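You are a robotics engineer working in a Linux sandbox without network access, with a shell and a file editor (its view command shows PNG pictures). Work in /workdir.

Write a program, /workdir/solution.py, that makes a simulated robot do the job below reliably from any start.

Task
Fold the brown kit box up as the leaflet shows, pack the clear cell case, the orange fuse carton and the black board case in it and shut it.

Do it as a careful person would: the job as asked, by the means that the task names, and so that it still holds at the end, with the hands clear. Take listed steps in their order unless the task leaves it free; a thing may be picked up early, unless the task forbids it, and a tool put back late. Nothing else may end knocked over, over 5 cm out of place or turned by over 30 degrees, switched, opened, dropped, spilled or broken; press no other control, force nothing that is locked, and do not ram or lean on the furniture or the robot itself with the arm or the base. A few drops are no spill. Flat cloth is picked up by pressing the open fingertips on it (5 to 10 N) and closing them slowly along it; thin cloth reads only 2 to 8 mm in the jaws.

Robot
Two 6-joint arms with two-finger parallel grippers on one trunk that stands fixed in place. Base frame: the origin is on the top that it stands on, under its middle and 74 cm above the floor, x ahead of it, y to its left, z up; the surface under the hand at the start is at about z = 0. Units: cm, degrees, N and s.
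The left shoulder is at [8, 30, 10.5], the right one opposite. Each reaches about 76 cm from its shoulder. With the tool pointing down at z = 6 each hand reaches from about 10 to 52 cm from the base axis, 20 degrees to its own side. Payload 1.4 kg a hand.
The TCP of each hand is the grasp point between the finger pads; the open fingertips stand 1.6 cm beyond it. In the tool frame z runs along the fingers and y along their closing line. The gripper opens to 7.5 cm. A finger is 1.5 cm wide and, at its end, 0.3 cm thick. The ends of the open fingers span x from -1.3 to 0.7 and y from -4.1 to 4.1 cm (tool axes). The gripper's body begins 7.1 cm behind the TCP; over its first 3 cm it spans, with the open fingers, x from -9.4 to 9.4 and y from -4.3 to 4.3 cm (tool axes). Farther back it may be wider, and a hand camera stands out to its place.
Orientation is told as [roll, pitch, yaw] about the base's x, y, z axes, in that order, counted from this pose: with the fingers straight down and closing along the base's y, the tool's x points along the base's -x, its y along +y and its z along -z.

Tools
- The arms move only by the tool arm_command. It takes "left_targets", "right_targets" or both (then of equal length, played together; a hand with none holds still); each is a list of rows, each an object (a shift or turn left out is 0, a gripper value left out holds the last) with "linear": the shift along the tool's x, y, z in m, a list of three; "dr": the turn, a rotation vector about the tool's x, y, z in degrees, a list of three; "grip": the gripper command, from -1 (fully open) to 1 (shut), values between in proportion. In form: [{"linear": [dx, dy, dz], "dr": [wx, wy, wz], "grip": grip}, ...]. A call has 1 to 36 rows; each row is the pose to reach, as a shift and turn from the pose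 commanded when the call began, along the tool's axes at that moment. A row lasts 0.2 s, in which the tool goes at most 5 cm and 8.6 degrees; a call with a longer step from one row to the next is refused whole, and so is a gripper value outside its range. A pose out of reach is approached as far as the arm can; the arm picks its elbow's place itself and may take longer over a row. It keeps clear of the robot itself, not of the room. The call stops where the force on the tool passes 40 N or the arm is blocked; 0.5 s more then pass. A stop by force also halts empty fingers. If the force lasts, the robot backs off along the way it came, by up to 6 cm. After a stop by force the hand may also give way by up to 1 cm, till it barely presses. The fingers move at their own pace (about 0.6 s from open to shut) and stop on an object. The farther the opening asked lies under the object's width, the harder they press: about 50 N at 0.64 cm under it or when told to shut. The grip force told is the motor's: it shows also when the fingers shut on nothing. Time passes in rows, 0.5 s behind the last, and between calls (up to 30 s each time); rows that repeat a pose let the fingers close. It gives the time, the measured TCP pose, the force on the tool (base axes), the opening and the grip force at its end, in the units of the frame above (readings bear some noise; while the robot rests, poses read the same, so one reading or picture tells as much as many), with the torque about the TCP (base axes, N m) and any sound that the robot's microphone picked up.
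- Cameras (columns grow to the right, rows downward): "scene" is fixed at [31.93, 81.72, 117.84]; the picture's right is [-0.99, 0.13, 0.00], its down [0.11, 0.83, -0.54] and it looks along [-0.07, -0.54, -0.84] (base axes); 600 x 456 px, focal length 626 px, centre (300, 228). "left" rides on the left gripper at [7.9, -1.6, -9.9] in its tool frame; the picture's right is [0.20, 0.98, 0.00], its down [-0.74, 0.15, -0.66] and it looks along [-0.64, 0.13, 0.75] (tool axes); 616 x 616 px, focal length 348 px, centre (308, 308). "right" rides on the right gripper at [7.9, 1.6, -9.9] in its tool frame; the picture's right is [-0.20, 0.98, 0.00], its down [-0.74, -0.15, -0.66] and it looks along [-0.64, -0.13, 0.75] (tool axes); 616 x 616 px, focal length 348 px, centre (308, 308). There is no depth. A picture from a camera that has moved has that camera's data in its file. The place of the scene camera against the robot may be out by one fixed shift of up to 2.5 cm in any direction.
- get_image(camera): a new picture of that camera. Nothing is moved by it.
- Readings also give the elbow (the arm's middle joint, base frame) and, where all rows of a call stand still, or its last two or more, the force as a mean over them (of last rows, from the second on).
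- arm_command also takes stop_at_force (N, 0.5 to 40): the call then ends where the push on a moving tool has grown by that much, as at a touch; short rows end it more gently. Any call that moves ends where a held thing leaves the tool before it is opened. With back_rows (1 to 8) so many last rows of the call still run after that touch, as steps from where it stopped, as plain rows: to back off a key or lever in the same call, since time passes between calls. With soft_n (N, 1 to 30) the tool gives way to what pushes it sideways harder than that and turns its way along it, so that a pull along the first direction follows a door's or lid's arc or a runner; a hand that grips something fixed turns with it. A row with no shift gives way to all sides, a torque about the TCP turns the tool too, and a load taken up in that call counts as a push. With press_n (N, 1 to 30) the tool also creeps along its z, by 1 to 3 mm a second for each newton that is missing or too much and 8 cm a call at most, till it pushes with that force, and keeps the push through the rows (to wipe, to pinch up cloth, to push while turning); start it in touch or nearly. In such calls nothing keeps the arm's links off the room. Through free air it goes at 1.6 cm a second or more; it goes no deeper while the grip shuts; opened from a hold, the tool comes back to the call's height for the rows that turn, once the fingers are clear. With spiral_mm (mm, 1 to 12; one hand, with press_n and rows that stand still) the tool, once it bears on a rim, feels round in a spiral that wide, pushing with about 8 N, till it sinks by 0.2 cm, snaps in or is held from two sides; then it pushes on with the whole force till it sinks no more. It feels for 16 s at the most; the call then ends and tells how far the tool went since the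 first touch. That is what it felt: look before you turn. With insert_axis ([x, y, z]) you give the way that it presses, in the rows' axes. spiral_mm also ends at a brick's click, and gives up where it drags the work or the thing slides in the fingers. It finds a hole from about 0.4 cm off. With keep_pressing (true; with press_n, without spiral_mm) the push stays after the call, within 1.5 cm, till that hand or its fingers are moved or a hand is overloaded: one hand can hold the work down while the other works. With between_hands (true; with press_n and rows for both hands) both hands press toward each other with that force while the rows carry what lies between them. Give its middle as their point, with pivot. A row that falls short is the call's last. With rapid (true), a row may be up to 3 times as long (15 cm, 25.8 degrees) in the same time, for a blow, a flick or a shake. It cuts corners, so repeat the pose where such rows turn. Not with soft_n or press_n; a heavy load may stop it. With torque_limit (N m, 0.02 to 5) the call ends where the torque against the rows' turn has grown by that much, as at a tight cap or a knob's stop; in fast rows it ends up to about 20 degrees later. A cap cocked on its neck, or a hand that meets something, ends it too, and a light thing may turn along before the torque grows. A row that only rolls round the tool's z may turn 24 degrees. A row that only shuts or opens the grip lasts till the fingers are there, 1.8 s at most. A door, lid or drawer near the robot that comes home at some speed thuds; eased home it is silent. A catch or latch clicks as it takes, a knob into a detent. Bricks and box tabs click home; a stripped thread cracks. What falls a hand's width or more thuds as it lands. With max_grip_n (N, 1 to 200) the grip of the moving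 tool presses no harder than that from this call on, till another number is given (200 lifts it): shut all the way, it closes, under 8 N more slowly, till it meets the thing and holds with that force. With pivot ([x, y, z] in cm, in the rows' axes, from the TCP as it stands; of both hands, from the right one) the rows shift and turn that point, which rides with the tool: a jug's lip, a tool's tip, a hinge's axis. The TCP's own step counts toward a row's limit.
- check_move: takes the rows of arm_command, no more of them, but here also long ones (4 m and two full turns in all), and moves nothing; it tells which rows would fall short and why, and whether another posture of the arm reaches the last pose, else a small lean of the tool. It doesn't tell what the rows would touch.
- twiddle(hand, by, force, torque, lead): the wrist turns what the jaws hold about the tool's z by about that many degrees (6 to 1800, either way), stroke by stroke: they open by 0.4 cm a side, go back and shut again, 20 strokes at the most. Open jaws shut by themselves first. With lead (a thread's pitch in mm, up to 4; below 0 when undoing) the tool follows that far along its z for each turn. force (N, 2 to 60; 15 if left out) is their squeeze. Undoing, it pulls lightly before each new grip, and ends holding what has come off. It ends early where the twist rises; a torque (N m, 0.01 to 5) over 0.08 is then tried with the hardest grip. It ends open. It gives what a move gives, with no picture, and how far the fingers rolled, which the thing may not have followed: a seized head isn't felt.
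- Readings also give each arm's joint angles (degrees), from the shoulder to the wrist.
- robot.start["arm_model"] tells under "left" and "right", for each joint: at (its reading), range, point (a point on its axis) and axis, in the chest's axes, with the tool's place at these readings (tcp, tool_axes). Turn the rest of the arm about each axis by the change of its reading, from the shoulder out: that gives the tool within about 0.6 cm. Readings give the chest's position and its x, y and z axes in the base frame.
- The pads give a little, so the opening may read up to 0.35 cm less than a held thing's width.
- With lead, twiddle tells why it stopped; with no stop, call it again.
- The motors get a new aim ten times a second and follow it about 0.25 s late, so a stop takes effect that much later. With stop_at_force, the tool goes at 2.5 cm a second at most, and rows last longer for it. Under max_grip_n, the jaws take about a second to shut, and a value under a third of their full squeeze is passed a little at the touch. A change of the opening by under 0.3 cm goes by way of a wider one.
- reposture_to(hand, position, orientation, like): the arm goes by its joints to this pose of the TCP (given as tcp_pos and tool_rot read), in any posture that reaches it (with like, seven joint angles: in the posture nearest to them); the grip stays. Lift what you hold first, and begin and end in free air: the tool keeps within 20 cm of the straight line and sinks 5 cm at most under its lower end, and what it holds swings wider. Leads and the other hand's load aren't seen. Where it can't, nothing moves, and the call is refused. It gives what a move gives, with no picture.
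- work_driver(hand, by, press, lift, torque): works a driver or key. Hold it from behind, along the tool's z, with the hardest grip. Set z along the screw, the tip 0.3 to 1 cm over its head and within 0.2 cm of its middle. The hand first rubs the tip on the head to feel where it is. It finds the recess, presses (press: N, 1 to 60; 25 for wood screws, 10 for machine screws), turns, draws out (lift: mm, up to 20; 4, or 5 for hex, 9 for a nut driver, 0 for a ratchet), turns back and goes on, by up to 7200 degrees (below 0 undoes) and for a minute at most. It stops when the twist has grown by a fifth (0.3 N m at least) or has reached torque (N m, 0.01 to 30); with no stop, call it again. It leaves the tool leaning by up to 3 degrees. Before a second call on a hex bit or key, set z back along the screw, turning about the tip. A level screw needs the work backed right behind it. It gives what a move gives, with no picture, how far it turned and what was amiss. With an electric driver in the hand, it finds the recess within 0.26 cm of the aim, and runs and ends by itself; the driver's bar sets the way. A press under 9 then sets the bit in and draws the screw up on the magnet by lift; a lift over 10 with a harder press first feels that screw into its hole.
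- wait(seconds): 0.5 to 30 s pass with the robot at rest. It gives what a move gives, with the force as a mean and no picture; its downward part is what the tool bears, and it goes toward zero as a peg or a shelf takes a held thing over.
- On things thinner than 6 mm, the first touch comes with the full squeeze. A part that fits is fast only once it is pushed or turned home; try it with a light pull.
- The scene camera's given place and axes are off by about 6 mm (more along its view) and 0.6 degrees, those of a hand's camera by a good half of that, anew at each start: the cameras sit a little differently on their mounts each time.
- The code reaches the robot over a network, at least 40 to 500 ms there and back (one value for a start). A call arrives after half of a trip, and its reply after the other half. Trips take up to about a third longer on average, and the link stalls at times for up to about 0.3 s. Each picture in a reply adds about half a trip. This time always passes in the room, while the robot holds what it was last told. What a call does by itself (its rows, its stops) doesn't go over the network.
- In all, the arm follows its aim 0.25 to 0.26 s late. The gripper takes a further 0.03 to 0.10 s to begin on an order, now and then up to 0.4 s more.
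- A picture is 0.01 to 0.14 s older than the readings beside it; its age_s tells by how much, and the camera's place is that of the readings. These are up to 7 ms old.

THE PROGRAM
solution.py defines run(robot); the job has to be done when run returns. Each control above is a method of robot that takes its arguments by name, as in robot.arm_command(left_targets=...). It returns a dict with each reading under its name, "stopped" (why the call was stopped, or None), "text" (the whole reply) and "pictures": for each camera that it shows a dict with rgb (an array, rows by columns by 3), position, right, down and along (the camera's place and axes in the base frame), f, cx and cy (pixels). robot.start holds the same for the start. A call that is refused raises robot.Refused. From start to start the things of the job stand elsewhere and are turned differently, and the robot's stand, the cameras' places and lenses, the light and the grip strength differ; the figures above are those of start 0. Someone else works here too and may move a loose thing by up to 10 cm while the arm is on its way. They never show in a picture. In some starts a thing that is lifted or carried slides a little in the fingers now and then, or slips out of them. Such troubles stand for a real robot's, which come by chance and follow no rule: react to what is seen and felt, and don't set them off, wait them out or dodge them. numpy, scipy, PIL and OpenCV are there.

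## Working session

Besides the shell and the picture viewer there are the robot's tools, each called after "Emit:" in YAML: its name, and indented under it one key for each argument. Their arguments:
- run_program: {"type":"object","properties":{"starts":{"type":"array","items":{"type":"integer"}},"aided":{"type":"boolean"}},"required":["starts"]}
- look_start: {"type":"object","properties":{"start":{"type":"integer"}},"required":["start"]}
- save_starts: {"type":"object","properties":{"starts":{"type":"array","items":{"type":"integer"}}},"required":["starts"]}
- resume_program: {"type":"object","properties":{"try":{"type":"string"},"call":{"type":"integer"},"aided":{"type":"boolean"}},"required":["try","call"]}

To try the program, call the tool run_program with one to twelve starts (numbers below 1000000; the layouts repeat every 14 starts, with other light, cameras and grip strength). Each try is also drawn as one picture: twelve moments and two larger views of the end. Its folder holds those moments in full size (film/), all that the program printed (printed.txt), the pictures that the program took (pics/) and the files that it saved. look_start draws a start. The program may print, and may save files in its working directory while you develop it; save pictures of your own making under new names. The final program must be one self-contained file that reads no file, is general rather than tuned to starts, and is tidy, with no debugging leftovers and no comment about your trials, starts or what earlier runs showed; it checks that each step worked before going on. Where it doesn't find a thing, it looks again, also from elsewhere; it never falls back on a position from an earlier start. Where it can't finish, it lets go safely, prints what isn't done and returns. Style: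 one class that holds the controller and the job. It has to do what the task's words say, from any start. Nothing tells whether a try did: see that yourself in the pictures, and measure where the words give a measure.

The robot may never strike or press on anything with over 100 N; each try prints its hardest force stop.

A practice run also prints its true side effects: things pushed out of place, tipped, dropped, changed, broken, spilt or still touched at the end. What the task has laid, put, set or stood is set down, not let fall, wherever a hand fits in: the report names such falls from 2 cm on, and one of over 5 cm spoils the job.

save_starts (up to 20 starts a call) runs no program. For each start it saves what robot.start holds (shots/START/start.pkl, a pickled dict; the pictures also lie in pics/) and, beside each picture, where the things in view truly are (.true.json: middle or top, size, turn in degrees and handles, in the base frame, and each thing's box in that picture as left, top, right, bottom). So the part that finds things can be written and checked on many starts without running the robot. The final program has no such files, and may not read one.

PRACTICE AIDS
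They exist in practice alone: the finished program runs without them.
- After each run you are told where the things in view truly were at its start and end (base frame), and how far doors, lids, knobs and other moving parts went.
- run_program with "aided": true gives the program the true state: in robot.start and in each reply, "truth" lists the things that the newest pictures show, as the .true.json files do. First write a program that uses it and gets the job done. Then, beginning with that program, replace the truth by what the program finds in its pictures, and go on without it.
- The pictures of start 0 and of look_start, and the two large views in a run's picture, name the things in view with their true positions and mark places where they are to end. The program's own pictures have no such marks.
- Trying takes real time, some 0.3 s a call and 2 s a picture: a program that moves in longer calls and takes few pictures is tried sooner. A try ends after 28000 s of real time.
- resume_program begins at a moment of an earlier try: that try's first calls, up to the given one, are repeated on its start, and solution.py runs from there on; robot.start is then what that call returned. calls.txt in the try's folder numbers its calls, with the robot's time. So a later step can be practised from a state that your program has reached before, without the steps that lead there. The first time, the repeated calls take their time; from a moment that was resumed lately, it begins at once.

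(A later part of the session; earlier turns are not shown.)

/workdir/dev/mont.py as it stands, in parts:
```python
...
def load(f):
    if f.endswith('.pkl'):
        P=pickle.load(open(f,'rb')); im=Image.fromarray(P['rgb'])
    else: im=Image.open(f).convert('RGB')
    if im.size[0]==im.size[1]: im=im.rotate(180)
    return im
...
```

```bash
cd /workdir; cat src/40_shift.py | sed -n 118,274p; grep -n "def see_item" -A42 src/30_eyes.py
```

```text
            choices += [(room[h, k] - costs[k] - abs(turn) / 300, room[h, k], HANDS[h], chosen(grips, k), end)
                        for h, k in np.argwhere(room > .3)]
        return [choice[1:] for choice in sorted(choices, key=lambda choice: -choice[0])]

    def carry_plan(self, name, goal, box_pose, tries=90):
        """The lowest way of taking a thing to a goal, or None."""
        start, points = self.items[name], self.obstacles(name, box_pose)
        tall, shape = points[points[:, 2] > 4.6], item_points(name, (0, 0, 0))
        choices, random, best = self.carry_choices(name, goal, box_pose), np.random.default_rng(0), None
        for attempt in range(tries * bool(choices)):
            room, hand, grip, end = choices[random.integers(min(len(choices), 1 + attempt // 3))]
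            stops = round_the_base(hand, start, end, (23, 18, 28)[attempt % 3])
            poses = glide([start, *stops + random.normal(size=3) * min(attempt, 20) * vec(.35, .35, 1), end], 2, 8)
            low = np.interp(self.table_room(shape * vec(1, 1, 0), poses, points * vec(1, 1, 0), 9), (3, 7), (5, 2))
            levels, free = np.array([low, 0 * low + 11, 0 * low + 17.5]), []
            for heights, middle in zip(levels, (4, 8.5, 15)):
                gap = self.table_room(shape + middle * Z, poses, tall)
                arm = self.rate(hand, eased(riding(grip, poses), heights[:, None] * Z), tall)[0]
                free.append((gap > min(.8, gap[[0, -1]].min() - .2)) & (arm > min(.5, room - .2)))
                if free[0].all():
                    return Carry(room, hand, grip, poses, low)
            taken = ndimage.maximum_filter1d(np.argmax(free, 0), 5), np.arange(len(poses))
            if np.array(free)[taken].all() and (best is None or levels[taken].sum() < best.heights.sum() - 20):
                best = Carry(room, hand, grip, poses, levels[taken])
        return best

    def in_box(self, pose):
        """A pose in the box frame."""
        R, t = frame_of(self.pose)
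        return R.T @ (pose * vec(1, 1, 0) - t) + wrap(2 * (pose[2] - self.pose[2])) / 2 * Z

    def lies_in_box(self, name):
        return (np.abs(self.in_box(self.items[name])[:2]) < (6.4, 9.15)).all()

    def opening(self, name):
        """How wide the jaws may open round a thing where it lies."""
        return ITEMS[name].size[1] + 1.2 if self.lies_in_box(name) else OPEN

    def confirm_item(self, name, hand):
        """Corrects a thing's place from where a hand is, and tells by how much."""
        before = self.items[name]
        share, pose = self.see_item(name, self.snap(hand), CARD * self.lies_in_box(name))
        if share < .35:
            del self.items[name]
            raise Trouble(f'the {name} is not where it was')
        self.items[name] = vec(pose[0], pose[1], before[2] + wrap(2 * (pose[2] - before[2])) / 2)
        return distance(self.items[name], before)

    def holds_item(self, name, hand):
        return abs(self.readings[hand + '_gripper_width'] + .15 - ITEMS[name].size[1]) < .7

    def carry(self, name, goal, into_box=False):
        """Picks a thing up, sets it down at a goal (one in the box frame, if it is to go into the box) and looks at it there."""
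        def at(pose, height, width):
            return placed([grip._replace(tip=grip.tip + height * Z, width=width)], pose)[0]

        def goal_now():
            R, t = frame_of(self.pose)
            return R @ goal + t + self.pose[2] * Z if into_box else goal

        def set_down(pose, floor, width):
            self.move({hand: [at(pose, floor + 1, 0)] * 2})
            self.move({hand: [at(pose, floor, 0)]}, .3)
            self.move({hand: [at(pose, floor, width)] * 2 + [at(pose, 5.5, width)]})
            self.items[name] = pose

        for _ in range(4):
            plan = self.carry_plan(name, goal_now(), self.pose)
            if plan is None:
                raise Trouble(f'no hand can carry the {name}')
            _, hand, grip, poses, heights = plan
            self.calibrate(hand)
            self.make_way(hand, eased(riding(grip, poses), heights[:, None] * Z))
            width = self.opening(name)
            self.travel(hand, at(self.items[name], 5.5, width))
            if self.confirm_item(name, hand) < 3:
                break
        poses[0], planned = self.items.pop(name), goal_now()
        self.move({hand: [at(poses[0], height, width) for height in (5, 1, .4, 0)]})
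        self.move({hand: [at(poses[0], 0, 0)] * 2}, max_grip_n=25)
        if not self.holds_item(name, hand):
            raise Trouble(f'the jaws have not got the {name}')
        ways = [at(pose, height, 0) for pose, height in zip(poses, heights)]
        self.move({hand: ways}, 2.5)
        if not self.holds_item(name, hand):
            raise Trouble(f'the {name} has slipped from the jaws')
        if into_box and (self.see_box(self.snap(hand)) is False or distance(goal_now(), planned) > 2.5):
            self.move({hand: ways[::-1]}, 2.5)
            set_down(poses[0], 0, width)
            raise Trouble('the box is not where it was')
        end = goal_now()
        end[2] = poses[-1, 2] + wrap(2 * (end[2] - poses[-1, 2])) / 2
        self.move({hand: [at(end, heights[-1], 0), at(end, min(heights[-1], 5), 0)]})
        set_down(end, CARD * into_box, ITEMS[name].size[1] + (.8 if into_box else 3))
        self.move({hand: [at(end, 5.5, OPEN)] * 2})
        self.confirm_item(name, hand)

    def drag_plan(self, name):
        """The hand, its way of pressing on a thing and the poses that take that to where it is easier to grip, or None."""
        start, shape = self.items[name], item_points(name, (0, 0, 0))
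        taken = np.vstack([self.obstacles(name), box_points(self.pose, self.folds)]) * vec(1, 1, 0)
        presses, needed = holds([0 * Z], 5, height=ITEMS[name].size[2]), min(self.table_room(shape, start[None], taken)[0] - .3, 1)

        def ease(pose):
            return np.mean([np.sort(self.grip_rooms(name, pose + turn * Z, self.pose, OPEN).max(0))[-8:].clip(-2) for turn in (-12, 12)])

        ways = [glide([start, start + far * heading(azimuth)]) for far in (5, 9, 14) for azimuth in range(0, 360, 24)]
        ways = [(ease(poses[-1]) - len(poses) / 50, poses) for poses in ways if self.table_room(shape, poses, taken).min() > needed]
        for _, poses in sorted(ways, key=lambda way: -way[0]):
            rooms = np.min([[self.rate(hand, all_placed(rows, pose), self.obstacles(name))[0] for hand in HANDS]
                            for rows in (presses, eased(presses, HOVER)) for pose in poses[[0, len(poses) // 2, -1]]], 0)
            if rooms.max() > .3:
                h, k = np.unravel_index((np.minimum(rooms, 2) - 1.5 * presses.axes[:, 2, 2]).argmax(), rooms.shape)
                return HANDS[h], chosen(presses, k), poses
        return None

    def drag(self, name):
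        """Draws a thing that no grip can take away over the table, by the fingertips on its top."""
        plan = self.drag_plan(name)
        if plan is None:
            raise Trouble(f'the {name} is out of reach')
        hand, press, poses = plan
        self.calibrate(hand)
        self.make_way(hand, riding(press, poses))
        self.travel(hand, placed([eased(press, HOVER)], poses[0])[0])
        if self.confirm_item(name, hand) < 2:
            poses += np.linspace(1, 0, len(poses))[:, None] * (self.items.pop(name) - poses[0])
            self.move({hand: placed([eased(press, Z), eased(press), press], poses[0])}, .4)
            self.move({hand: dragging([placed([press], pose)[0] for pose in poses], poses[-1] - poses[0])}, .8)
            self.rise(hand, 6)
            self.items[name] = poses[-1]
            self.confirm_item(name, hand)

    def in_the_way(self, name):
        return np.linalg.norm((self.items[name] - BENCH * vec(1, self.mirror, 0))[:2]) < BENCH_RADIUS

    def parking(self, name):
        """A place out of the box's way to which a thing can be carried, or None."""
        spots = GROUND[::2, ::2].reshape(-1, 3)
        taken = np.vstack([self.obstacles(name), box_points(self.pose, self.folds)[::3]]) * vec(1, 1, 0)
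        room = self.table_room(Z[None], spots, taken)
        away = np.linalg.norm(spots - BENCH * vec(1, self.mirror, 0), axis=1) - BENCH_RADIUS
        from_base = spots - vec(6, 0, 0) - 30 * np.sign(spots[:, 1:2]) * Y
        radius = np.linalg.norm(from_base, axis=1)
        scores = np.minimum(away, 12) + np.minimum(room, 11) + 6 * (spots[:, 1] * self.mirror > 0) - np.abs(radius - 32) / 4
        scores[(away < 3) | (spots[:, 0] < 10) | (room < 7) | (radius < 17) | (radius > 48)] = -np.inf
        for _ in range(25):
            k = scores.argmax()
            if np.isinf(scores[k]):
                break
            goal = spots[k] + np.degrees(np.arctan2(from_base[k, 1], from_base[k, 0])) * Z
            plan = self.carry_plan(name, goal, self.pose, 30)
            if plan and plan.room > .6:
                return goal
            scores[np.linalg.norm(spots - spots[k], axis=1) < 5] = -np.inf
        return None

234:    def see_item(self, name, view, floor=0.):
235-        """The pose of a thing in a picture and the share of it that shows there; a share of 0 where it doesn't."""
236-        item, eye, best = ITEMS[name], self.eye(view), (0., None)
237-        solid = np.array(list(product((-.5, .5), (-.5, .5), (0, 1)))) * item.seen + floor * Z
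238-        weights, own = evidence(view, item.sort, .4), view.sorts == item.sort
239-        weights[(view.sorts == BROWN) & ndimage.binary_dilation(own, iterations=3)] = .4
240-        parts, count = ndimage.label(cv2.morphologyEx(own.astype(np.uint8), cv2.MORPH_CLOSE, np.ones((5, 5))))
241-        sizes = np.bincount(parts[own], minlength=count + 1)
242-        for part in np.argsort(-sizes)[:4]:
243-            if not part or sizes[part] < 25:
244-                continue
245-            middle = np.argwhere(parts == part).mean(0)[::-1]
246-            place = cast(eye, middle[None], solid[-1, 2])[0]
247-            scale = eye.lens[0] / project(eye, place)[1]
248-            if sizes[part] < 4 * scale ** 2 or self.ground_room(place * vec(1, 1, 0), -2) < -1:
249-                continue
250-            low, high = np.maximum(middle - 8 * scale, 0).astype(int), (middle + 8 * scale).astype(int)
251-            window, near = np.s_[low[1]:high[1], low[0]:high[0]], eye._replace(lens=eye.lens - np.r_[0, low])
252-
253-            def covered(pose):
254-                R, t = frame_of(pose)
255-                return cover(np.zeros(weights[window].shape, np.uint8), near, [solid @ R.T + t])
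256-
257-            def score(pose):
258-                return np.vdot(covered(pose), weights[window])
259-
260-            start = max((vec(place[0], place[1], yaw) for yaw in range(0, 180, 15)), key=score)
261-            total, pose = climb(score, start, vec(.8, .8, 8), 5)
262-            R, t = frame_of(pose)
263-            area = cv2.contourArea(cv2.convexHull(project(eye, solid @ R.T + t)[0].astype(np.float32)))
264-            best = max(best, (total / area / item.share, pose), key=lambda b: b[0])
265-        return best
266-
```

```bash
cd /workdir; for k in 112 114 115 120 121 123 125 118; do echo "== $k"; grep -n -B5 "LET GO" runs/080_start$k/log.txt | grep -v "search" | head -34 | cut -c1-175; done | head -150
```

```text
== 112
133-#229 t411   lift True f17.0 l [-2.9 -9.6  2. ] e[0.1 0.9 0.4] F[ -1. -17.  -0.] w4.7 | RS=30
134-#230 t413   sweep+sweep l [-2.9 -9.6  2.6] e[0.1 0.3 0.3] F[-1. -7. -3.] w4.6 | RS=39
135-#242 t425   sweep f14 l [-3.  -4.1  2.4] e[-0.   0.3  0.3] F[ 0. -6. 14.] w4.5 | RS=147 RFE=-28
136-#244 t437   back l [-2.8 -9.   8.2] e[ 0.2 -0.1 -0. ] F[-0.  1. -3.] w4.5 | RS=92 RFE=-35
137-#247 t448     ! ['right hand out of reach, approached as far as the arm can: row 4 (row 4: joint 4 at its end (1 is at the shoulder); short by 1.6 cm and 3.0 degrees)'] [-
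138:#249 t450 LET GO Trouble('a move was refused (row 1 steps farther than a row can; nothing moved)')
--
366-#620 t1152   under r [ 18.7 -11.7   0.7] e[ 0.2 -0.3 -0.5] F[ 0. -4.  0.] w0.0 |  tilt8 z1.0
367-#621 t1153   down r [ 18.6 -11.4   0.5] e[ 0.1  0.  -0.1] F[-1.  0.  3.] w0.0 |  tilt8 z1.0
368-#622 t1155   fold_wing l [17.8 -0.2  0.9] e[-0.5 -0.   0.6] F[-3. -2.  3.] w0.1 | RW=4 box[ 22.   21.6 -45. ] tilt15 z2.2
369-#623 t1157   fold_wing l [17.9 -0.3  0. ] e[-0.4 -0.1 -0.3] F[-1.  3. 25.] w0.1 | RW=10 tilt15 z1.8
370-#633 t1167     ! ['stopped in row 1 (right hand): the arm was blocked (hand on something outside); the commanded pose is now the measured one'] [2.0, 0.1, 1.3] [-1.2, -2.1
371:#633 t1167 LET GO Trouble('stopped in row 1 (right hand): the arm was blocked (hand on something outside); the commanded pose is now the measured one')
== 114
100-#175 t336   take r [ 3.2 12.2  3.5] e[ 0.2 -0.   0. ] F[-2.  2.  0.] w4.5 | 
101-#176 t337   down r [ 3.2 12.2  3.5] e[ 0.2 -0.   0. ] F[-2.  2.  0.] w4.5 | 
102-#177 t339   down r [ 2.8 12.1  0.3] e[-0.2  0.4  0. ] F[ 2. -1. 10.] w4.5 | 
103-#178 t341   bite r [ 2.6 10.3  0.5] e[-0.4 -0.5  0.2] F[-6. 22.  5.] w4.7 | 
104-#182 t346     ! ['stopped in row 2 (right hand): the arm was blocked (hand on something outside); the commanded pose is now the measured one'] [0.6, 0.3, 2.0] [-0.8, -0.2,
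105:#182 t346 LET GO Trouble('stopped in row 2 (right hand): the arm was blocked (hand on something outside); the commanded pose is now the measured one')
--
118-#208 t400   take r [ 2.9 12.3  3.3] e[-0.1  0.1 -0.1] F[-5.  6. -1.] w4.5 | 
119-#209 t401   down r [ 2.9 12.3  3.3] e[-0.1  0.1 -0.1] F[-2.  2. -1.] w4.5 | 
120-#210 t403   down r [ 2.8 12.1  0.3] e[-0.2  0.4 -0. ] F[-1.  2.  8.] w4.5 | 
121-#211 t405   bite r [ 2.6 10.3  0.5] e[-0.4 -0.5  0.2] F[ 1. 16.  8.] w4.6 | 
122-#214 t409     ! ['stopped in row 2 (right hand): the arm was blocked (hand on something outside); the commanded pose is now the measured one'] [0.3, -0.9, 2.6] [-0.4, -0.9
123:#214 t409 LET GO Trouble('stopped in row 2 (right hand): the arm was blocked (hand on something outside); the commanded pose is now the measured one')
--
144-#259 t502   take l [-2.8 12.1  3.4] e[ 0.2 -0.1 -0. ] F[-2. -1.  1.] w4.5 | 
145-#260 t503   down l [-2.8 12.1  3.4] e[ 0.2 -0.1 -0. ] F[-2. -1.  1.] w4.5 | 
146-#261 t505   down l [-2.9 12.1  0.3] e[0.1 0.4 0.1] F[-0.  5. 10.] w4.6 | 
147-#262 t507   bite l [-2.9 10.4  0.5] e[ 0.1 -0.4  0.2] F[-1. 18. 11.] w4.7 | 
148-#270 t516     ! ['stopped in row 1 (left hand): the arm was blocked (hand on something outside); the commanded pose is now the measured one'] [-1.2, 0.7, 0.3] [1.2, 1.3, 1
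149:#270 t516 LET GO Trouble('stopped in row 1 (left hand): the arm was blocked (hand on something outside); the commanded pose is now the measured one')
== 115
62-#88 t176   see left True 71 0 d [-0.1  0.  -0. ] err [-1.   0.2  0.3] 
63-#89 t178   take l [ 3.2 12.2  3.2] e[ 0.2 -0.  -0.2] F[ 0.  5. -1.] w4.5 | 
64-#90 t179   down l [ 3.2 12.2  3.2] e[ 0.2 -0.  -0.2] F[1. 4. 0.] w4.5 | 
65-#91 t181   down l [ 3.  11.5  0.3] e[-0.  -0.2  0. ] F[ 0.  5. 11.] w4.5 | 
66-#92 t184     ! ['stopped in row 6 (left hand): the arm was blocked (hand on something outside); the commanded pose is now the measured one'] [2.1, 0.9, 0.0] [-1.0, -0.3, 1.
67:#92 t184 LET GO Trouble('stopped in row 6 (left hand): the arm was blocked (hand on something outside); the commanded pose is now the measured one')
--
480-#866 t1692   item fuse left 0.84 err [-0.9  0.8  0.5]
481-#868 t1698   jaws left 3.21 [54.6 52.2  0.8]
482-#870 t1707   jaws left 3.21 [22.9  9.1  6.2]
483-#872 t1708   see left True 30 2 d [-0.1 -0.  -0. ] err [-0.7 -0.2  0.1] 
484-#879 t1718   item fuse left 0.28 err [-1.1  0.7  0. ]
485:#879 t1718 LET GO Trouble('the orange fuse carton is not where it was')
== 120
433-#780 t1413   item cell left 0.89 err [ 0.4 -0.7 -1.5]
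434-#782 t1418   jaws left 4.35 [50.4 36.5  0.9]
435-#784 t1424   jaws left 4.35 [23.3 13.5  5.8]
436-#786 t1425   see left True 68 1 d [-0.1 -0.1 -0.2] err [ 0.3 -0.5 -0.7] 
437-#793 t1434   item cell left 0.0 err [0. 0. 0.]
438:#793 t1434 LET GO Trouble('the clear cell case is not where it was')
== 121
24-#17 t31 CARRY clear cell case [  2.  -11.4  59. ] [ 27.  -57.  -52.1]
25-#20 t37   item cell right 1.05 err [ 1.2  0.4 -1. ]
26-#22 t42   jaws right 4.39 [  2.3 -11.1   0.8]
27-#24 t51   jaws right 4.39 [ 26.7 -56.6   2.4]
28-#31 t60   item cell right 0.0 err [0. 0. 0.]
29:#31 t60 LET GO Trouble('the clear cell case is not where it was')
--
463-#870 t1528   see right True 85 1 d [ 0.1 -0.1  0.1] err [0.5 0.1 0.5] 
464-#877 t1537   item cell right 0.75 err [  0.1  -1.5 -37. ]
465-#877 t1537   lies [ -1.4   6.  -37.5] truly [-0.1  5.2  1.5] 0.0 0
466-#877 t1537 CARRY clear cell case [ 18.7 -15.  247. ] [0. 5. 0.]
467-#880 t1540   item cell right 0.83 err [ 0.3 -0.3 -1. ]
468:#880 t1540 LET GO Trouble('no hand can carry the clear cell case')
== 123
32-#30 t53   item board left 0.96 err [ 0.2  0.3 -9. ]
33-#30 t53   now [ 0.2 13.7 74. ]
34-#30 t53 DRAG black board case [ 0.2 13.7 74. ]
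35-#34 t64   item board left 1.06 err [-0.7  0.2  0. ]
36-#34 t64   now [-0.7 13.6 83. ]
37:#34 t64 LET GO Trouble('no hand can carry the black board case')
--
547-#994 t1749 STEP 22 reopen reopen_lid cpu81 pics170
548-#994 t1749   station reopen -9.0 None cpu3.1
549-#994 t1749   station reopen -9.0 None cpu3.1
550-#994 t1749   station reopen -9.0 None cpu3.1
551-#994 t1749   station reopen -9.0 None cpu3.1
552:#994 t1749 LET GO Trouble('the arms have no room')
--
585:#1042 t1839 LET GO Trouble('the box is nowhere to be seen')
--
618:#1088 t1912 LET GO Trouble('the box is nowhere to be seen')
--
630-#1108 t1944   station reopen -9.0 None cpu3.2
631-#1108 t1944   station reopen -9.0 None cpu3.3
632-#1108 t1944   station reopen -9.0 None cpu3.3
633-#1108 t1944   station reopen -9.0 None cpu3.4
634:#1108 t1944 LET GO Trouble('the arms have no room')
--
667:#1155 t2032 LET GO Trouble('the box is nowhere to be seen')
== 125
443-#779 t1363   item fuse left 0.93 err [-1.   0.5  0.5]
444-#781 t1368   jaws left 3.18 [58.9 43.1  0.5]
445-#783 t1378   jaws left 3.18 [15.9  5.5  6. ]
446-#785 t1379   see left True 45 0 d [ 0.1  0.  -0. ] err [-1.  -0.   0.9] 
447-#792 t1388   item fuse left 0.0 err [0. 0. 0.]
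448:#792 t1388 LET GO Trouble('the orange fuse carton is not where it was')
== 118
430-#764 t1367   item cell left 0.84 err [ 1.1 -0.4 -1.5]
431-#766 t1372   jaws left 4.38 [53.9 48.1  0.5]
432-#768 t1380   jaws left 4.38 [22.2 15.3  6. ]
433-#770 t1381   see left True 70 22 d [-0.1 -0.  -0. ] err [ 0.1 -0.2 -0.7] 
434-#777 t1390   item cell left 0.0 err [0. 0. 0.]
435:#777 t1390 LET GO Trouble('the clear cell case is not where it was')
--
641-#1203 t2212   under r [23.6  2.4  0.9] e[-0.  0. -0.] F[-1.  0.  3.] w0.0 | 
642-#1205 t2218   raise r [ 4.2  3.1 14. ] e[-0.8  0.1  0.1] F[12. -3. -6.] w0.0 | back=62 lid=52
643-#1207 t2227   back r [20.2  2.4 13.6] e[-0.   0.  -0.2] F[-2. -1. -3.] w0.0 | back=18 lid=20
644-#1212 t2236   see right True 214 0 d [-0.1 -0.1 -0.3] err [ 0.  -0.2 -1.2] {'back': 20}
645-#1213 t2236 SAW back 20/18±1.7 | 
646:#1213 t2236 LET GO Trouble('it did not succeed in 6 tries')
```

```bash
cd /workdir; cat dev/mont.py | head -30; ls runs/080_start118/pics | head -3; python3 - <<'E'
import pickle,glob,cv2,numpy as np
ims=[]
for k,n in ((118,777),(120,793),(125,792),(121,31),(121,877),(115,879)):
    R=pickle.load(open(f'runs/080_start{k}/records.pkl','rb')); r=[r for r in R if r['n']==n][0]
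    fs=sorted(glob.glob(f'runs/080_start{k}/pics/*.png')+glob.glob(f'runs/080_start{k}/pics/*.jpg')); 
    print(k,n,r['pic'],r['camera'],len(fs),fs[:4])
E
sed -n 1,40p runs/080_start123/log.txt | cut -c1-150 | tail -22; sed -n 40,52p runs/080_start123/log.txt | cut -c1-150; grep -n "def find_item" -A26 src/35_views.py; grep -n "def watch_items" -A16 src/35_views.py
```

```text
import sys,pickle,numpy as np
from PIL import Image
def load(f):
    if f.endswith('.pkl'):
        P=pickle.load(open(f,'rb')); im=Image.fromarray(P['rgb'])
    else: im=Image.open(f).convert('RGB')
    if im.size[0]==im.size[1]: im=im.rotate(180)
    return im
if __name__=='__main__':
    out=sys.argv[1]; cols=int(sys.argv[2]); sc=float(sys.argv[3]); ims=[load(f) for f in sys.argv[4:]]
    ims=[i.resize((int(i.size[0]*sc),int(i.size[1]*sc)),Image.LANCZOS) for i in ims]
    w=max(i.size[0] for i in ims); h=max(i.size[1] for i in ims)
    W=Image.new('RGB',(w*cols,h*((len(ims)+cols-1)//cols)))
    for k,i in enumerate(ims): W.paste(i,(w*(k%cols),h*(k//cols)))
    W.save(out)
000_left.json
000_left.png
000_right.json
118 777 131 left 207 ['runs/080_start118/pics/000_left.png', 'runs/080_start118/pics/000_right.png', 'runs/080_start118/pics/000_scene.png', 'runs/080_start118/pics/006_scene.png']
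120 793 130 left 167 ['runs/080_start120/pics/000_left.png', 'runs/080_start120/pics/000_right.png', 'runs/080_start120/pics/000_scene.png', 'runs/080_start120/pics/006_scene.png']
125 792 133 left 155 ['runs/080_start125/pics/000_left.png', 'runs/080_start125/pics/000_right.png', 'runs/080_start125/pics/000_scene.png', 'runs/080_start125/pics/006_scene.png']
121 31 7 right 165 ['runs/080_start121/pics/000_left.png', 'runs/080_start121/pics/000_right.png', 'runs/080_start121/pics/000_scene.png', 'runs/080_start121/pics/006_scene.png']
121 877 140 right 165 ['runs/080_start121/pics/000_left.png', 'runs/080_start121/pics/000_right.png', 'runs/080_start121/pics/000_scene.png', 'runs/080_start121/pics/006_scene.png']
115 879 147 left 166 ['runs/080_start115/pics/000_left.png', 'runs/080_start115/pics/000_right.png', 'runs/080_start115/pics/000_scene.png', 'runs/080_start115/pics/006_scene.png']
#18 t29   item fuse scene 0.91 err [-0.2  0.4  4. ]
#18 t29   item fuse scene 0.89 err [-0.3  0.3  4. ]
#18 t29   item board scene 0.83 err [-1.   0.2 -8. ]
#18 t29   item board scene 0.84 err [-1.   0.2 -8. ]
#20 t34   item cell scene 0.0 err [0. 0. 0.]
#23 t38   item cell left 0.65 err [-0.9  0.7  4. ]
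#23 t38 STEP 1 clear cell case set_aside cpu2 pics7
#23 t38 STEP 2 orange fuse carton set_aside cpu2 pics7
#23 t38 STEP 3 black board case set_aside cpu2 pics7
#23 t38 DRAG black board case [-1.  13.6 75. ]
#27 t49   item board left 0.98 err [-0.4  0.3  2. ]
#27 t49   now [-0.4 13.7 85. ]
#27 t49 DRAG black board case [-0.4 13.7 85. ]
#30 t53   item board left 0.96 err [ 0.2  0.3 -9. ]
#30 t53   now [ 0.2 13.7 74. ]
#30 t53 DRAG black board case [ 0.2 13.7 74. ]
#34 t64   item board left 1.06 err [-0.7  0.2  0. ]
#34 t64   now [-0.7 13.6 83. ]
#34 t64 LET GO Trouble('no hand can carry the black board case')
#40 t73   search scene True [19.4 15.7 44.3] err [-0.7  0.2  0.3]
#40 t73 CARRY black board case [-0.7 13.6 83. ] [49.  49.  23.8]
#43 t78   see left True 42 0 d [-0.2 -0.1  0.1] err [-0.9  0.1  0.5] 
#43 t78   see left True 42 0 d [-0.2 -0.1  0.1] err [-0.9  0.1  0.5] 
#46 t82   see left True 76 0 d [-0.1  0.1  0.2] err [-1.   0.2  0.6] 
#46 t82 CAL left True [ 0.2 -0.4  1.   2.2  0.6 -2.2] [ 0.2 -1.1 -0.1  0.4  0.  -0.2  0.   0.2  0.7]
#50 t90   item board left 1.03 err [-0.6  0.5 -1.5]
#52 t94   jaws left 4.45 [-1.  11.8  0.7]
#55 t105   jaws left 4.45 [51.  49.9  2.8]
#62 t113   item board left 1.08 err [-0.8  0.1  0.5]
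#62 t113   lies [ 49.2  49.  205.5] truly [50.0, 48.9, 1.1] -19.0 0
#62 t113   station left side 1.24 [25.  13.5 44.7] cpu0.2
#62 t113   station right side 1.2 [22.   7.5 44.7] cpu0.4
#62 t113 STEP 4 left side fold_side cpu8 pics15
#67 t127   see right True 53 0 d [0.3 0.  0.2] err [-0.7  0.2  0.9] 
#70 t132   see right True 106 0 d [ 0.1 -0.   0.2] err [-0.6  0.2  1.1] 
136:    def find_item(self, name):
137-        """Searches for a thing with the scene camera, and then with the hands wherever that could not see the table."""
138-        self.park_both()
139-        view, places = self.snap('scene'), GROUND[::2, ::2].reshape(-1, 3)
140-        places = places[(self.ground_room(places) > 2) & (np.hypot(places[:, 0] - 6, np.abs(places[:, 1]) - 30) < 56)]
141-        for _ in range(14):
142-            share, pose = self.see_item(name, view)
143-            if share > .3:
144-                self.items[name] = pose
145-                return
146-            bare = ndimage.binary_opening(~np.isin(self.on_ground(view, slabs(self.pose, self.folds)), (TABLE, )), iterations=2)
147-            places = places[self.cell(bare, places)]
148-            if not len(places):
149-                break
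150-            target = places[self.random.integers(len(places))]
151-            hand = self.nearer_hand(target)
152-            self.park(OTHER[hand])
153-            views = self.lookouts(hand, target, 2)
154-            if views:
155-                view = self.look_from(max(views, key=lambda v: pick(1 - self.robot_in(v), project(self.eye(v), places)[0]).sum()))
156-        raise Trouble(f'the {name} is nowhere to be seen')
157-
158-    def survey(self):
159-        """Finds the box, the table with what stands on it and the things to pack, and gets to know the nearer arm."""
160-        first = {camera: self.snap(camera, picture) for camera, picture in self.readings['pictures'].items()}
161-        found = self.discover_box(first['scene'])
162-        self.remember(first['scene'])
126:    def watch_items(self):
127-        """Looks whether the things to pack still lie where they did, and clears away those that have come into the box's way."""
128-        view = self.snap('scene') if self.items else None
129-        for name, before in list(self.items.items()):
130-            share, pose = self.see_item(name, view)
131-            if share > .5 and np.linalg.norm((pose - before)[:2]) > 3:
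132-                self.items[name] = pose
133-                if self.in_the_way(name) and not self.lies_in_box(name):
134-                    self.put_away(name)
135-
136-    def find_item(self, name):
137-        """Searches for a thing with the scene camera, and then with the hands wherever that could not see the table."""
138-        self.park_both()
139-        view, places = self.snap('scene'), GROUND[::2, ::2].reshape(-1, 3)
140-        places = places[(self.ground_room(places) > 2) & (np.hypot(places[:, 0] - 6, np.abs(places[:, 1]) - 30) < 56)]
141-        for _ in range(14):
142-            share, pose = self.see_item(name, view)
```

```bash
cd /workdir; wc -l src/*.py; cat /tmp/ed.py; cat src/50_job.py
```

```text
   192 src/00_head.py
   539 src/05_box.py
   204 src/06_pictures.py
    57 src/07_state.py
   351 src/10_motion.py
   203 src/20_plans.py
   266 src/30_eyes.py
   180 src/35_views.py
   274 src/40_shift.py
   335 src/50_job.py
  2601 total
def sub(f,a,b,n=1):
    s=open(f).read(); assert s.count(a)>=1,(f,a); assert n==0 or s.count(a)==n,(f,a,s.count(a)); open(f,'w').write(s.replace(a,b))
def block(f,start,end,new):
    s=open(f).read(); a=s.index(start); b=s.index(end,a+1) if end else len(s); open(f,'w').write(s[:a]+new+s[b:])
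H='src/00_head.py'; M='src/10_motion.py'; P='src/20_plans.py'; B='src/05_box.py'; S='src/40_shift.py'; J='src/50_job.py'; V='src/35_views.py'; EY='src/30_eyes.py'; PI='src/06_pictures.py'; T='dev/tail.py'
    # ------------------------------------------------------------ the steps
    def take(self, step, press=True):
        """Brings the box to a good place for a step, has one hand hold it there and takes the other to its start."""
        plan = self.bring(step, self.options(step), self.best_plan)
        holder, hold = OTHER[plan.hand], plan.holds[0]
        near = eased(hold, Z) if press else lid_press(hold, self.raised + 7)
        self.park(plan.hand)
        self.travel(holder, placed([eased(near, 2.2 * Z * press + Z * (not press))], self.pose)[0])
        self.confirm_box(holder)
        self.work({holder: [near]}, 1.5, max_grip_n=30)
        if press:
            self.work({holder: [eased(hold), hold]}, .4)
        start = next(iter(plan.stages.values()))[0]
        self.travel(plan.hand, placed([start], self.pose)[0])
        self.confirm_box(plan.hand)
        self.work({plan.hand: [start]}, max_grip_n=30)
        self.begun = True
        return plan.hand, plan.stages, plan.holds

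    def finish(self, step, hand, sure=False):
        """Lets the box go and looks at what the step has done."""
        guesses = outcomes(step)[:1 if sure else None]
        self.made.append(step)
        self.expect(guesses[0])
        self.rise(OTHER[hand], 6.5)
        try:
            self.park(OTHER[hand])
        except Trouble:
            self.park_both()
        self.inspect(hand, guesses)

    def slipped(self, hand):
        """Whether a finger has shot past the edge that it pushes against."""
        return self.lag(hand, unit(self.aim[hand].force * vec(1, 1, 0)))[0] < -2.2

    def lift_edge(self, hand, ways):
        """Lifts a side's edge with more and more force till it is high enough; tells whether the finger has stayed on it."""
        low = self.here(hand).tip[2]
        for way in ways:
            if self.slipped(hand) or self.here(hand).tip[2] > low + 1.45:
                break
            self.work({hand: [way]}, .2)
        return not self.slipped(hand)

    def prise(self, hand, stages, bent):
        """Bites into a flat side's edge and lifts it; once the crease is bent a little, the next bite gets under the edge."""
        for _ in range(5):
            self.work({hand: stages['down'][:1]}, 1.5)
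            self.work({hand: stages['down'][1:]}, .5)
            self.work({hand: stages['bite']}, .5)
            lifted = self.lift_edge(hand, stages['lift'])
            if bent:
                return
            if lifted:
                bent = True
                self.pause(2)
            self.work({hand: stages['let go']}, 1.5)
        raise Trouble('the finger slips off the edge')

    def fold_side(self, step):
        for hand in HANDS:
            self.calibrate(hand, 3)
        hand, stages, _ = self.take(step)
        if self.folds[step] < 25:
            self.prise(hand, stages, self.folds[step] > 6)
        else:
            self.work({hand: stages['down'][:2]}, 1.5)
        self.work({hand: stages['sweep'][:1] if self.folds[step] < 55 else [eased(stages['sweep'][0])]}, .5)
        self.follow(hand, stages['sweep'][1:], 14)
        self.pause(7)
        self.work({hand: stages['back']}, 1)
        self.finish(step, hand)

    def fold_ear(self, step):
        hand, stages, _ = self.take(step)
        self.work({hand: stages['down']})
        self.work({hand: stages['sweep']}, .6)
        self.pause(5)
        self.work({hand: stages['back'] + stages['square']}, 1)
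        self.finish(step, hand)

    def start_crease(self, step):
        """Tips the box by a side, so that the table bends the front's or the back's crease and leaves it a little raised."""
        end, angle, seconds = (-1, 28, 3) if 'front' in step else (1, 46, 4)
        _, hand, stages, needed = self.bring(step, self.tip_options(end, angle), self.tip_plan)
        self.park(OTHER[hand], needed)
        self.travel(hand, placed(stages['down'], self.pose)[0])
        self.confirm_box(hand)
        self.begun = True
        self.work({hand: stages['down']})
        self.work({hand: stages['tip'][:1] * 2}, max_grip_n=200)
        self.work({hand: stages['tip']})
        self.pause(seconds)
        self.work({hand: stages['tip'][::-1]})
        self.work({hand: stages['down'][::-1]})
        self.loosen(vec(.8, .8, 2.5))
        self.inspect(hand, outcomes(step))

    def fold_front(self, step):
        """Raises the front wall, rolls its inner wall over the ears and pushes the tabs into their slots."""
        hand, stages, _ = self.take(step)
        if 'under' in stages:
            self.work({hand: stages['under']}, .5)
            self.work({hand: stages['raise']}, 1)
            self.work({hand: stages['pinch']})
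            self.work({hand: stages['bend']}, .7)
            self.pause(2)
            self.work({hand: stages['leave']})
        if 'roll' in stages:
            self.work({hand: stages['behind']})
            self.work({hand: stages['roll']}, .7)
            self.follow(hand, stages['tuck'], 12, .6)
            self.pause(2)
        else:
            self.work({hand: stages['inside']}, 1)
        self.work({hand: stages['near']}, .5)
        self.work({hand: stages['clinch']}, .5, max_grip_n=200)
        for way in stages['latch']:
            if self.clicks < 2:
                self.work({hand: [way] * 2}, .5)
        self.work({hand: stages['off']}, .5)
        self.finish(step, hand, sure=self.clicks > 0)

    def fold_wing(self, step):
        """Folds a wing or the flap up: it rides up on a finger as the lid is pressed flat."""
        hand, stages, (hold,) = self.take(step, press=False)
        self.work({hand: stages['under'][1:]}, .7)
        self.work({hand: stages['down']}, .3)
        self.work({OTHER[hand]: [lid_press(hold, self.raised * k) for k in (1, .5)]}, .6)
        self.work({OTHER[hand]: [eased(hold), hold]}, .5)
        self.follow(hand, stages['sweep'], 12 if step == 'flap' else 16.5, 1., .6, 3)
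        self.pause(7)
        self.work({hand: stages['back']}, 1)
        self.finish(step, hand)

    def raise_back(self, step):
        hand, stages, _ = self.take(step)
        self.work({hand: stages['under'][1:]})
        self.work({hand: stages['raise']}, 1.2)
        self.pause(.5 if 'lay' in stages else 5)
        self.work({hand: stages['back']}, 1.5)
        if 'lay' in stages:
            self.work({hand: stages['lay']}, 1.2)
            self.pause(5)
            self.work({hand: stages['off']}, 1.5)
        self.finish(step, hand)

    def reopen_lid(self, step):
        """Makes a lid that has sprung open fit to be shut once more."""
        hand, stages, _ = self.take(step)
        self.work({hand: stages['front'][1:]})
        self.work({hand: stages['open']}, 1.2)
        self.follow(hand, stages['unbend'], 13, .7, .5, 2)
        self.pause(6)
        self.work({hand: stages['off']}, 1.5)
        self.finish(step, hand)

    def squeeze(self, hand, ways, stopper):
        """Pushes the flap along some ways as hard as that takes, and the stopper as hard against it; gives that force."""
        push, newtons = frame_of(self.pose)[0] @ X, 4.2
        for way in ways:
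            for _ in range(3):
                self.work({hand: [pushed(way, newtons * X)], OTHER[hand]: [pushed(stopper, -newtons * X)]}, .7)
                behind, give = np.add(self.lag(hand, push), self.lag(OTHER[hand], -push))
                behind += .6 + (self.here(hand).width - way.width) / 2
                newtons = np.clip(newtons + 1.3 * behind / give, 0, 13)
                if behind < .3:
                    break
        return newtons

    def draw_lid(self, hand, stages, hold, stopper):
        """Draws the lid over; the other hand first holds the box from inside and then goes behind it."""
        holder = OTHER[hand]
        self.work({hand: stages['behind'][1:]})
        self.work({hand: stages['draw']}, 1.)
        if self.lag(hand, frame_of(self.pose)[0] @ -X)[0] > 2.2:
            raise Trouble('the lid does not come over')
        self.work({holder: [eased(hold), eased(hold, 2 * Z - hold.axes[:, 2]), slipping_out(hold)]})
        self.expect({'back': 90, 'lid': 41})
        self.park(holder)
        self.follow(hand, stages['swing'], 8, 1.5, .5, 3)
        if self.lag(hand, -Z)[0] > 1.3:
            raise Trouble('the lid is stuck')
        self.expect({'lid': 64})
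        self.travel(holder, placed([standing_off(stopper)], self.pose)[0])
        self.work({holder: [eased(stopper, X), eased(stopper)]}, .6)

    def tuck_flap(self, hand, stages, stopper):
        """Folds the flap under, leads it in behind the front wall and presses the lid home."""
        holder = OTHER[hand]
        self.work({hand: stages['cradle'], holder: [pushed(stopper, -1.5 * X)]}, .5)
        newtons = self.squeeze(hand, stages['fold'], stopper)
        self.work({hand: [pushed(way, newtons * X) for way in stages['tuck']], holder: [pushed(stopper, -newtons * X)]}, .7)
        self.work({hand: stages['press'], holder: [stopper]}, .5)

    def shut_lid(self, step):
        hand, stages, (hold, stopper) = self.take(step)
        self.draw_lid(hand, stages, hold, stopper)
        self.tuck_flap(hand, stages, eased(stopper))
        self.work({OTHER[hand]: [standing_off(stopper)]})
        self.pause(5)
        self.rise(hand, 9)
        self.finish(step, hand)
        self.inspect_again(OTHER[hand], outcomes(step))

    def put_away(self, name):
        """Takes a thing to a handy place out of the box's way."""
        for _ in range(3):
            goal = self.parking(name)
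            if goal is not None:
                return self.carry(name, goal)
            self.drag(name)
        raise Trouble(f'no hand can carry the {name}')

    def set_aside(self, name):
        if name not in self.items:
            self.find_item(name)
        self.made.append(name)
        if self.in_the_way(name):
            self.put_away(name)

    def pack(self, name):
        """Brings the box to where a thing, and if it can be those after it, can be put in; then puts that thing in."""
        def goal(other, pose):
            R, t = frame_of(pose)
            return R @ Y * ITEMS[other].slot + t + pose[2] * Z

        def plan_at(pose, _):
            plan = self.carry_plan(name, goal(name, pose), pose, 9)
            if plan is None or plan.heights.max() > 6:
                return NO_PLAN._replace(room=.35) if plan else NO_PLAN
            later = [self.carry_plan(other, goal(other, pose), pose, 3) for other in self.items if other != name]
            return NO_PLAN._replace(room=.7 + min(plan.room, 1.5) / 3 + .2 * sum(way.heights.max() < 6 for way in later if way))

        def options():
            scores = self.grip_rooms(name, self.items[name], self.pose, OPEN)
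            best = np.argsort(np.where(scores > .3, costs - scores, 99), axis=None)[:min(12, (scores > .3).sum())]
            return [Option(HANDS[h], {'down': [eased(chosen(grips, k), slot + up * Z) for up in (5.5, 0)]}, None)
                    for h, k in zip(*np.unravel_index(best, scores.shape))]

        def in_its_place():
            return (np.abs(self.in_box(self.items[name]) - slot) < (2, 1, 14)).all()

        if name not in self.items:
            self.find_item(name)
        slot, (grips, costs) = ITEMS[name].slot * Y, item_grips(name)
        if not self.lies_in_box(name):
            if not options() or self.station('pack', options(), plan_at)[1] is None:
                self.put_away(name)
            self.bring('pack', options(), plan_at)
        if not in_its_place():
            self.carry(name, slot, into_box=True)
        if in_its_place():
            self.packed.append(name)
            del self.items[name]

    # ------------------------------------------------------------ the job
    def recover(self, guesses):
        """Looks at the box anew after a mishap; the guesses tell how the creases that were worked on may stand."""
        self.doubt = loosened(self.doubt, fold_slots(name for name, angle in self.folds.items() if abs(angle) > 5), 4)
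        if guesses:
            self.expect(guesses[0])
        self.find_box(guesses[1:])
        if guesses:
            self.inspect_again(self.nearer_hand(self.pose), guesses)

    def achieve(self, step, action, done, tries=6):
        """Repeats a step till it is done; after a mishap it lets go and looks anew."""
        guesses = None
        for attempt in range(tries + 1):
            try:
                if guesses is not None:
                    self.recover(guesses)
                self.begun, guesses, before = False, None, self.folds
                if done():
                    return
                if attempt < tries:
                    action(step)
            except Trouble as trouble:
                print(f'{step}: {trouble}')
                self.let_go()
                if guesses is None:
                    guesses = [{name: before[name] for name in outcomes(step)[0]}] + outcomes(step) if self.begun else []
        raise Trouble(f'it did not succeed in {tries} tries')

    def steps(self):
        """The steps in their order: name, action, and how to tell that it is done."""
        def beyond(crease, angle):
            return lambda: self.folds[crease] > angle

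        for name in ITEMS:
            yield name, self.set_aside, lambda: self.made.count(name) > 2 or name in self.items and not self.in_the_way(name)
        sides = sorted(('left side', 'right side'), key=lambda step: -self.station(step, self.options(step), self.best_plan)[0])
        for step in sides:
            yield step, self.fold_side, beyond(step, 80)
        near, far = HANDS[::self.mirror]
        for step in (far + ' back ear', far + ' front ear', near + ' front ear', near + ' back ear'):
            yield step, self.fold_ear, beyond(step, 70)
        yield 'front crease', self.start_crease, beyond('front', 7)
        self.clicks = 0
        yield 'front', self.fold_front, lambda: self.clicks >= 2
        self.expect({'front': 89, 'rim': 84, 'inner': 96}, 1.)
        yield 'back crease', self.start_crease, beyond('back', 8)
        yield 'back', self.raise_back, lambda: 'back' in self.made and self.folds['back'] < 25
        for step in (near + ' wing', far + ' wing'):
            yield step, self.fold_wing, beyond(step, 85)
        lid_steps = [('flap', self.fold_wing, beyond('flap', 50)), ('lid', self.raise_back, lambda: self.lid_angle > 38)]
        yield from lid_steps
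        for name in ITEMS:
            yield name, self.pack, lambda: name in self.packed
        for attempt in range(4):
            if attempt:
                yield 'reopen', self.reopen_lid, lambda: not 45 < self.lid_angle < SHUT
                yield from lid_steps
            yield 'shut', self.shut_lid, beyond('lid', SPRUNG)
            if self.lid_angle > SHUT:
                return
        raise Trouble('the lid keeps springing open')

    def do_job(self):
        step = 'survey'
        try:
            self.survey()
            for step, action, done in self.steps():
                self.achieve(step, action, done)
            print('The box is folded, packed and shut.')
        except Trouble as trouble:
            print(f'Not done: the step "{step}" and those after it, because {trouble}.')
            self.let_go()
        with suppress(Trouble):
            self.park_both()


def run(robot):
    BoxPacker(robot).do_job()
```

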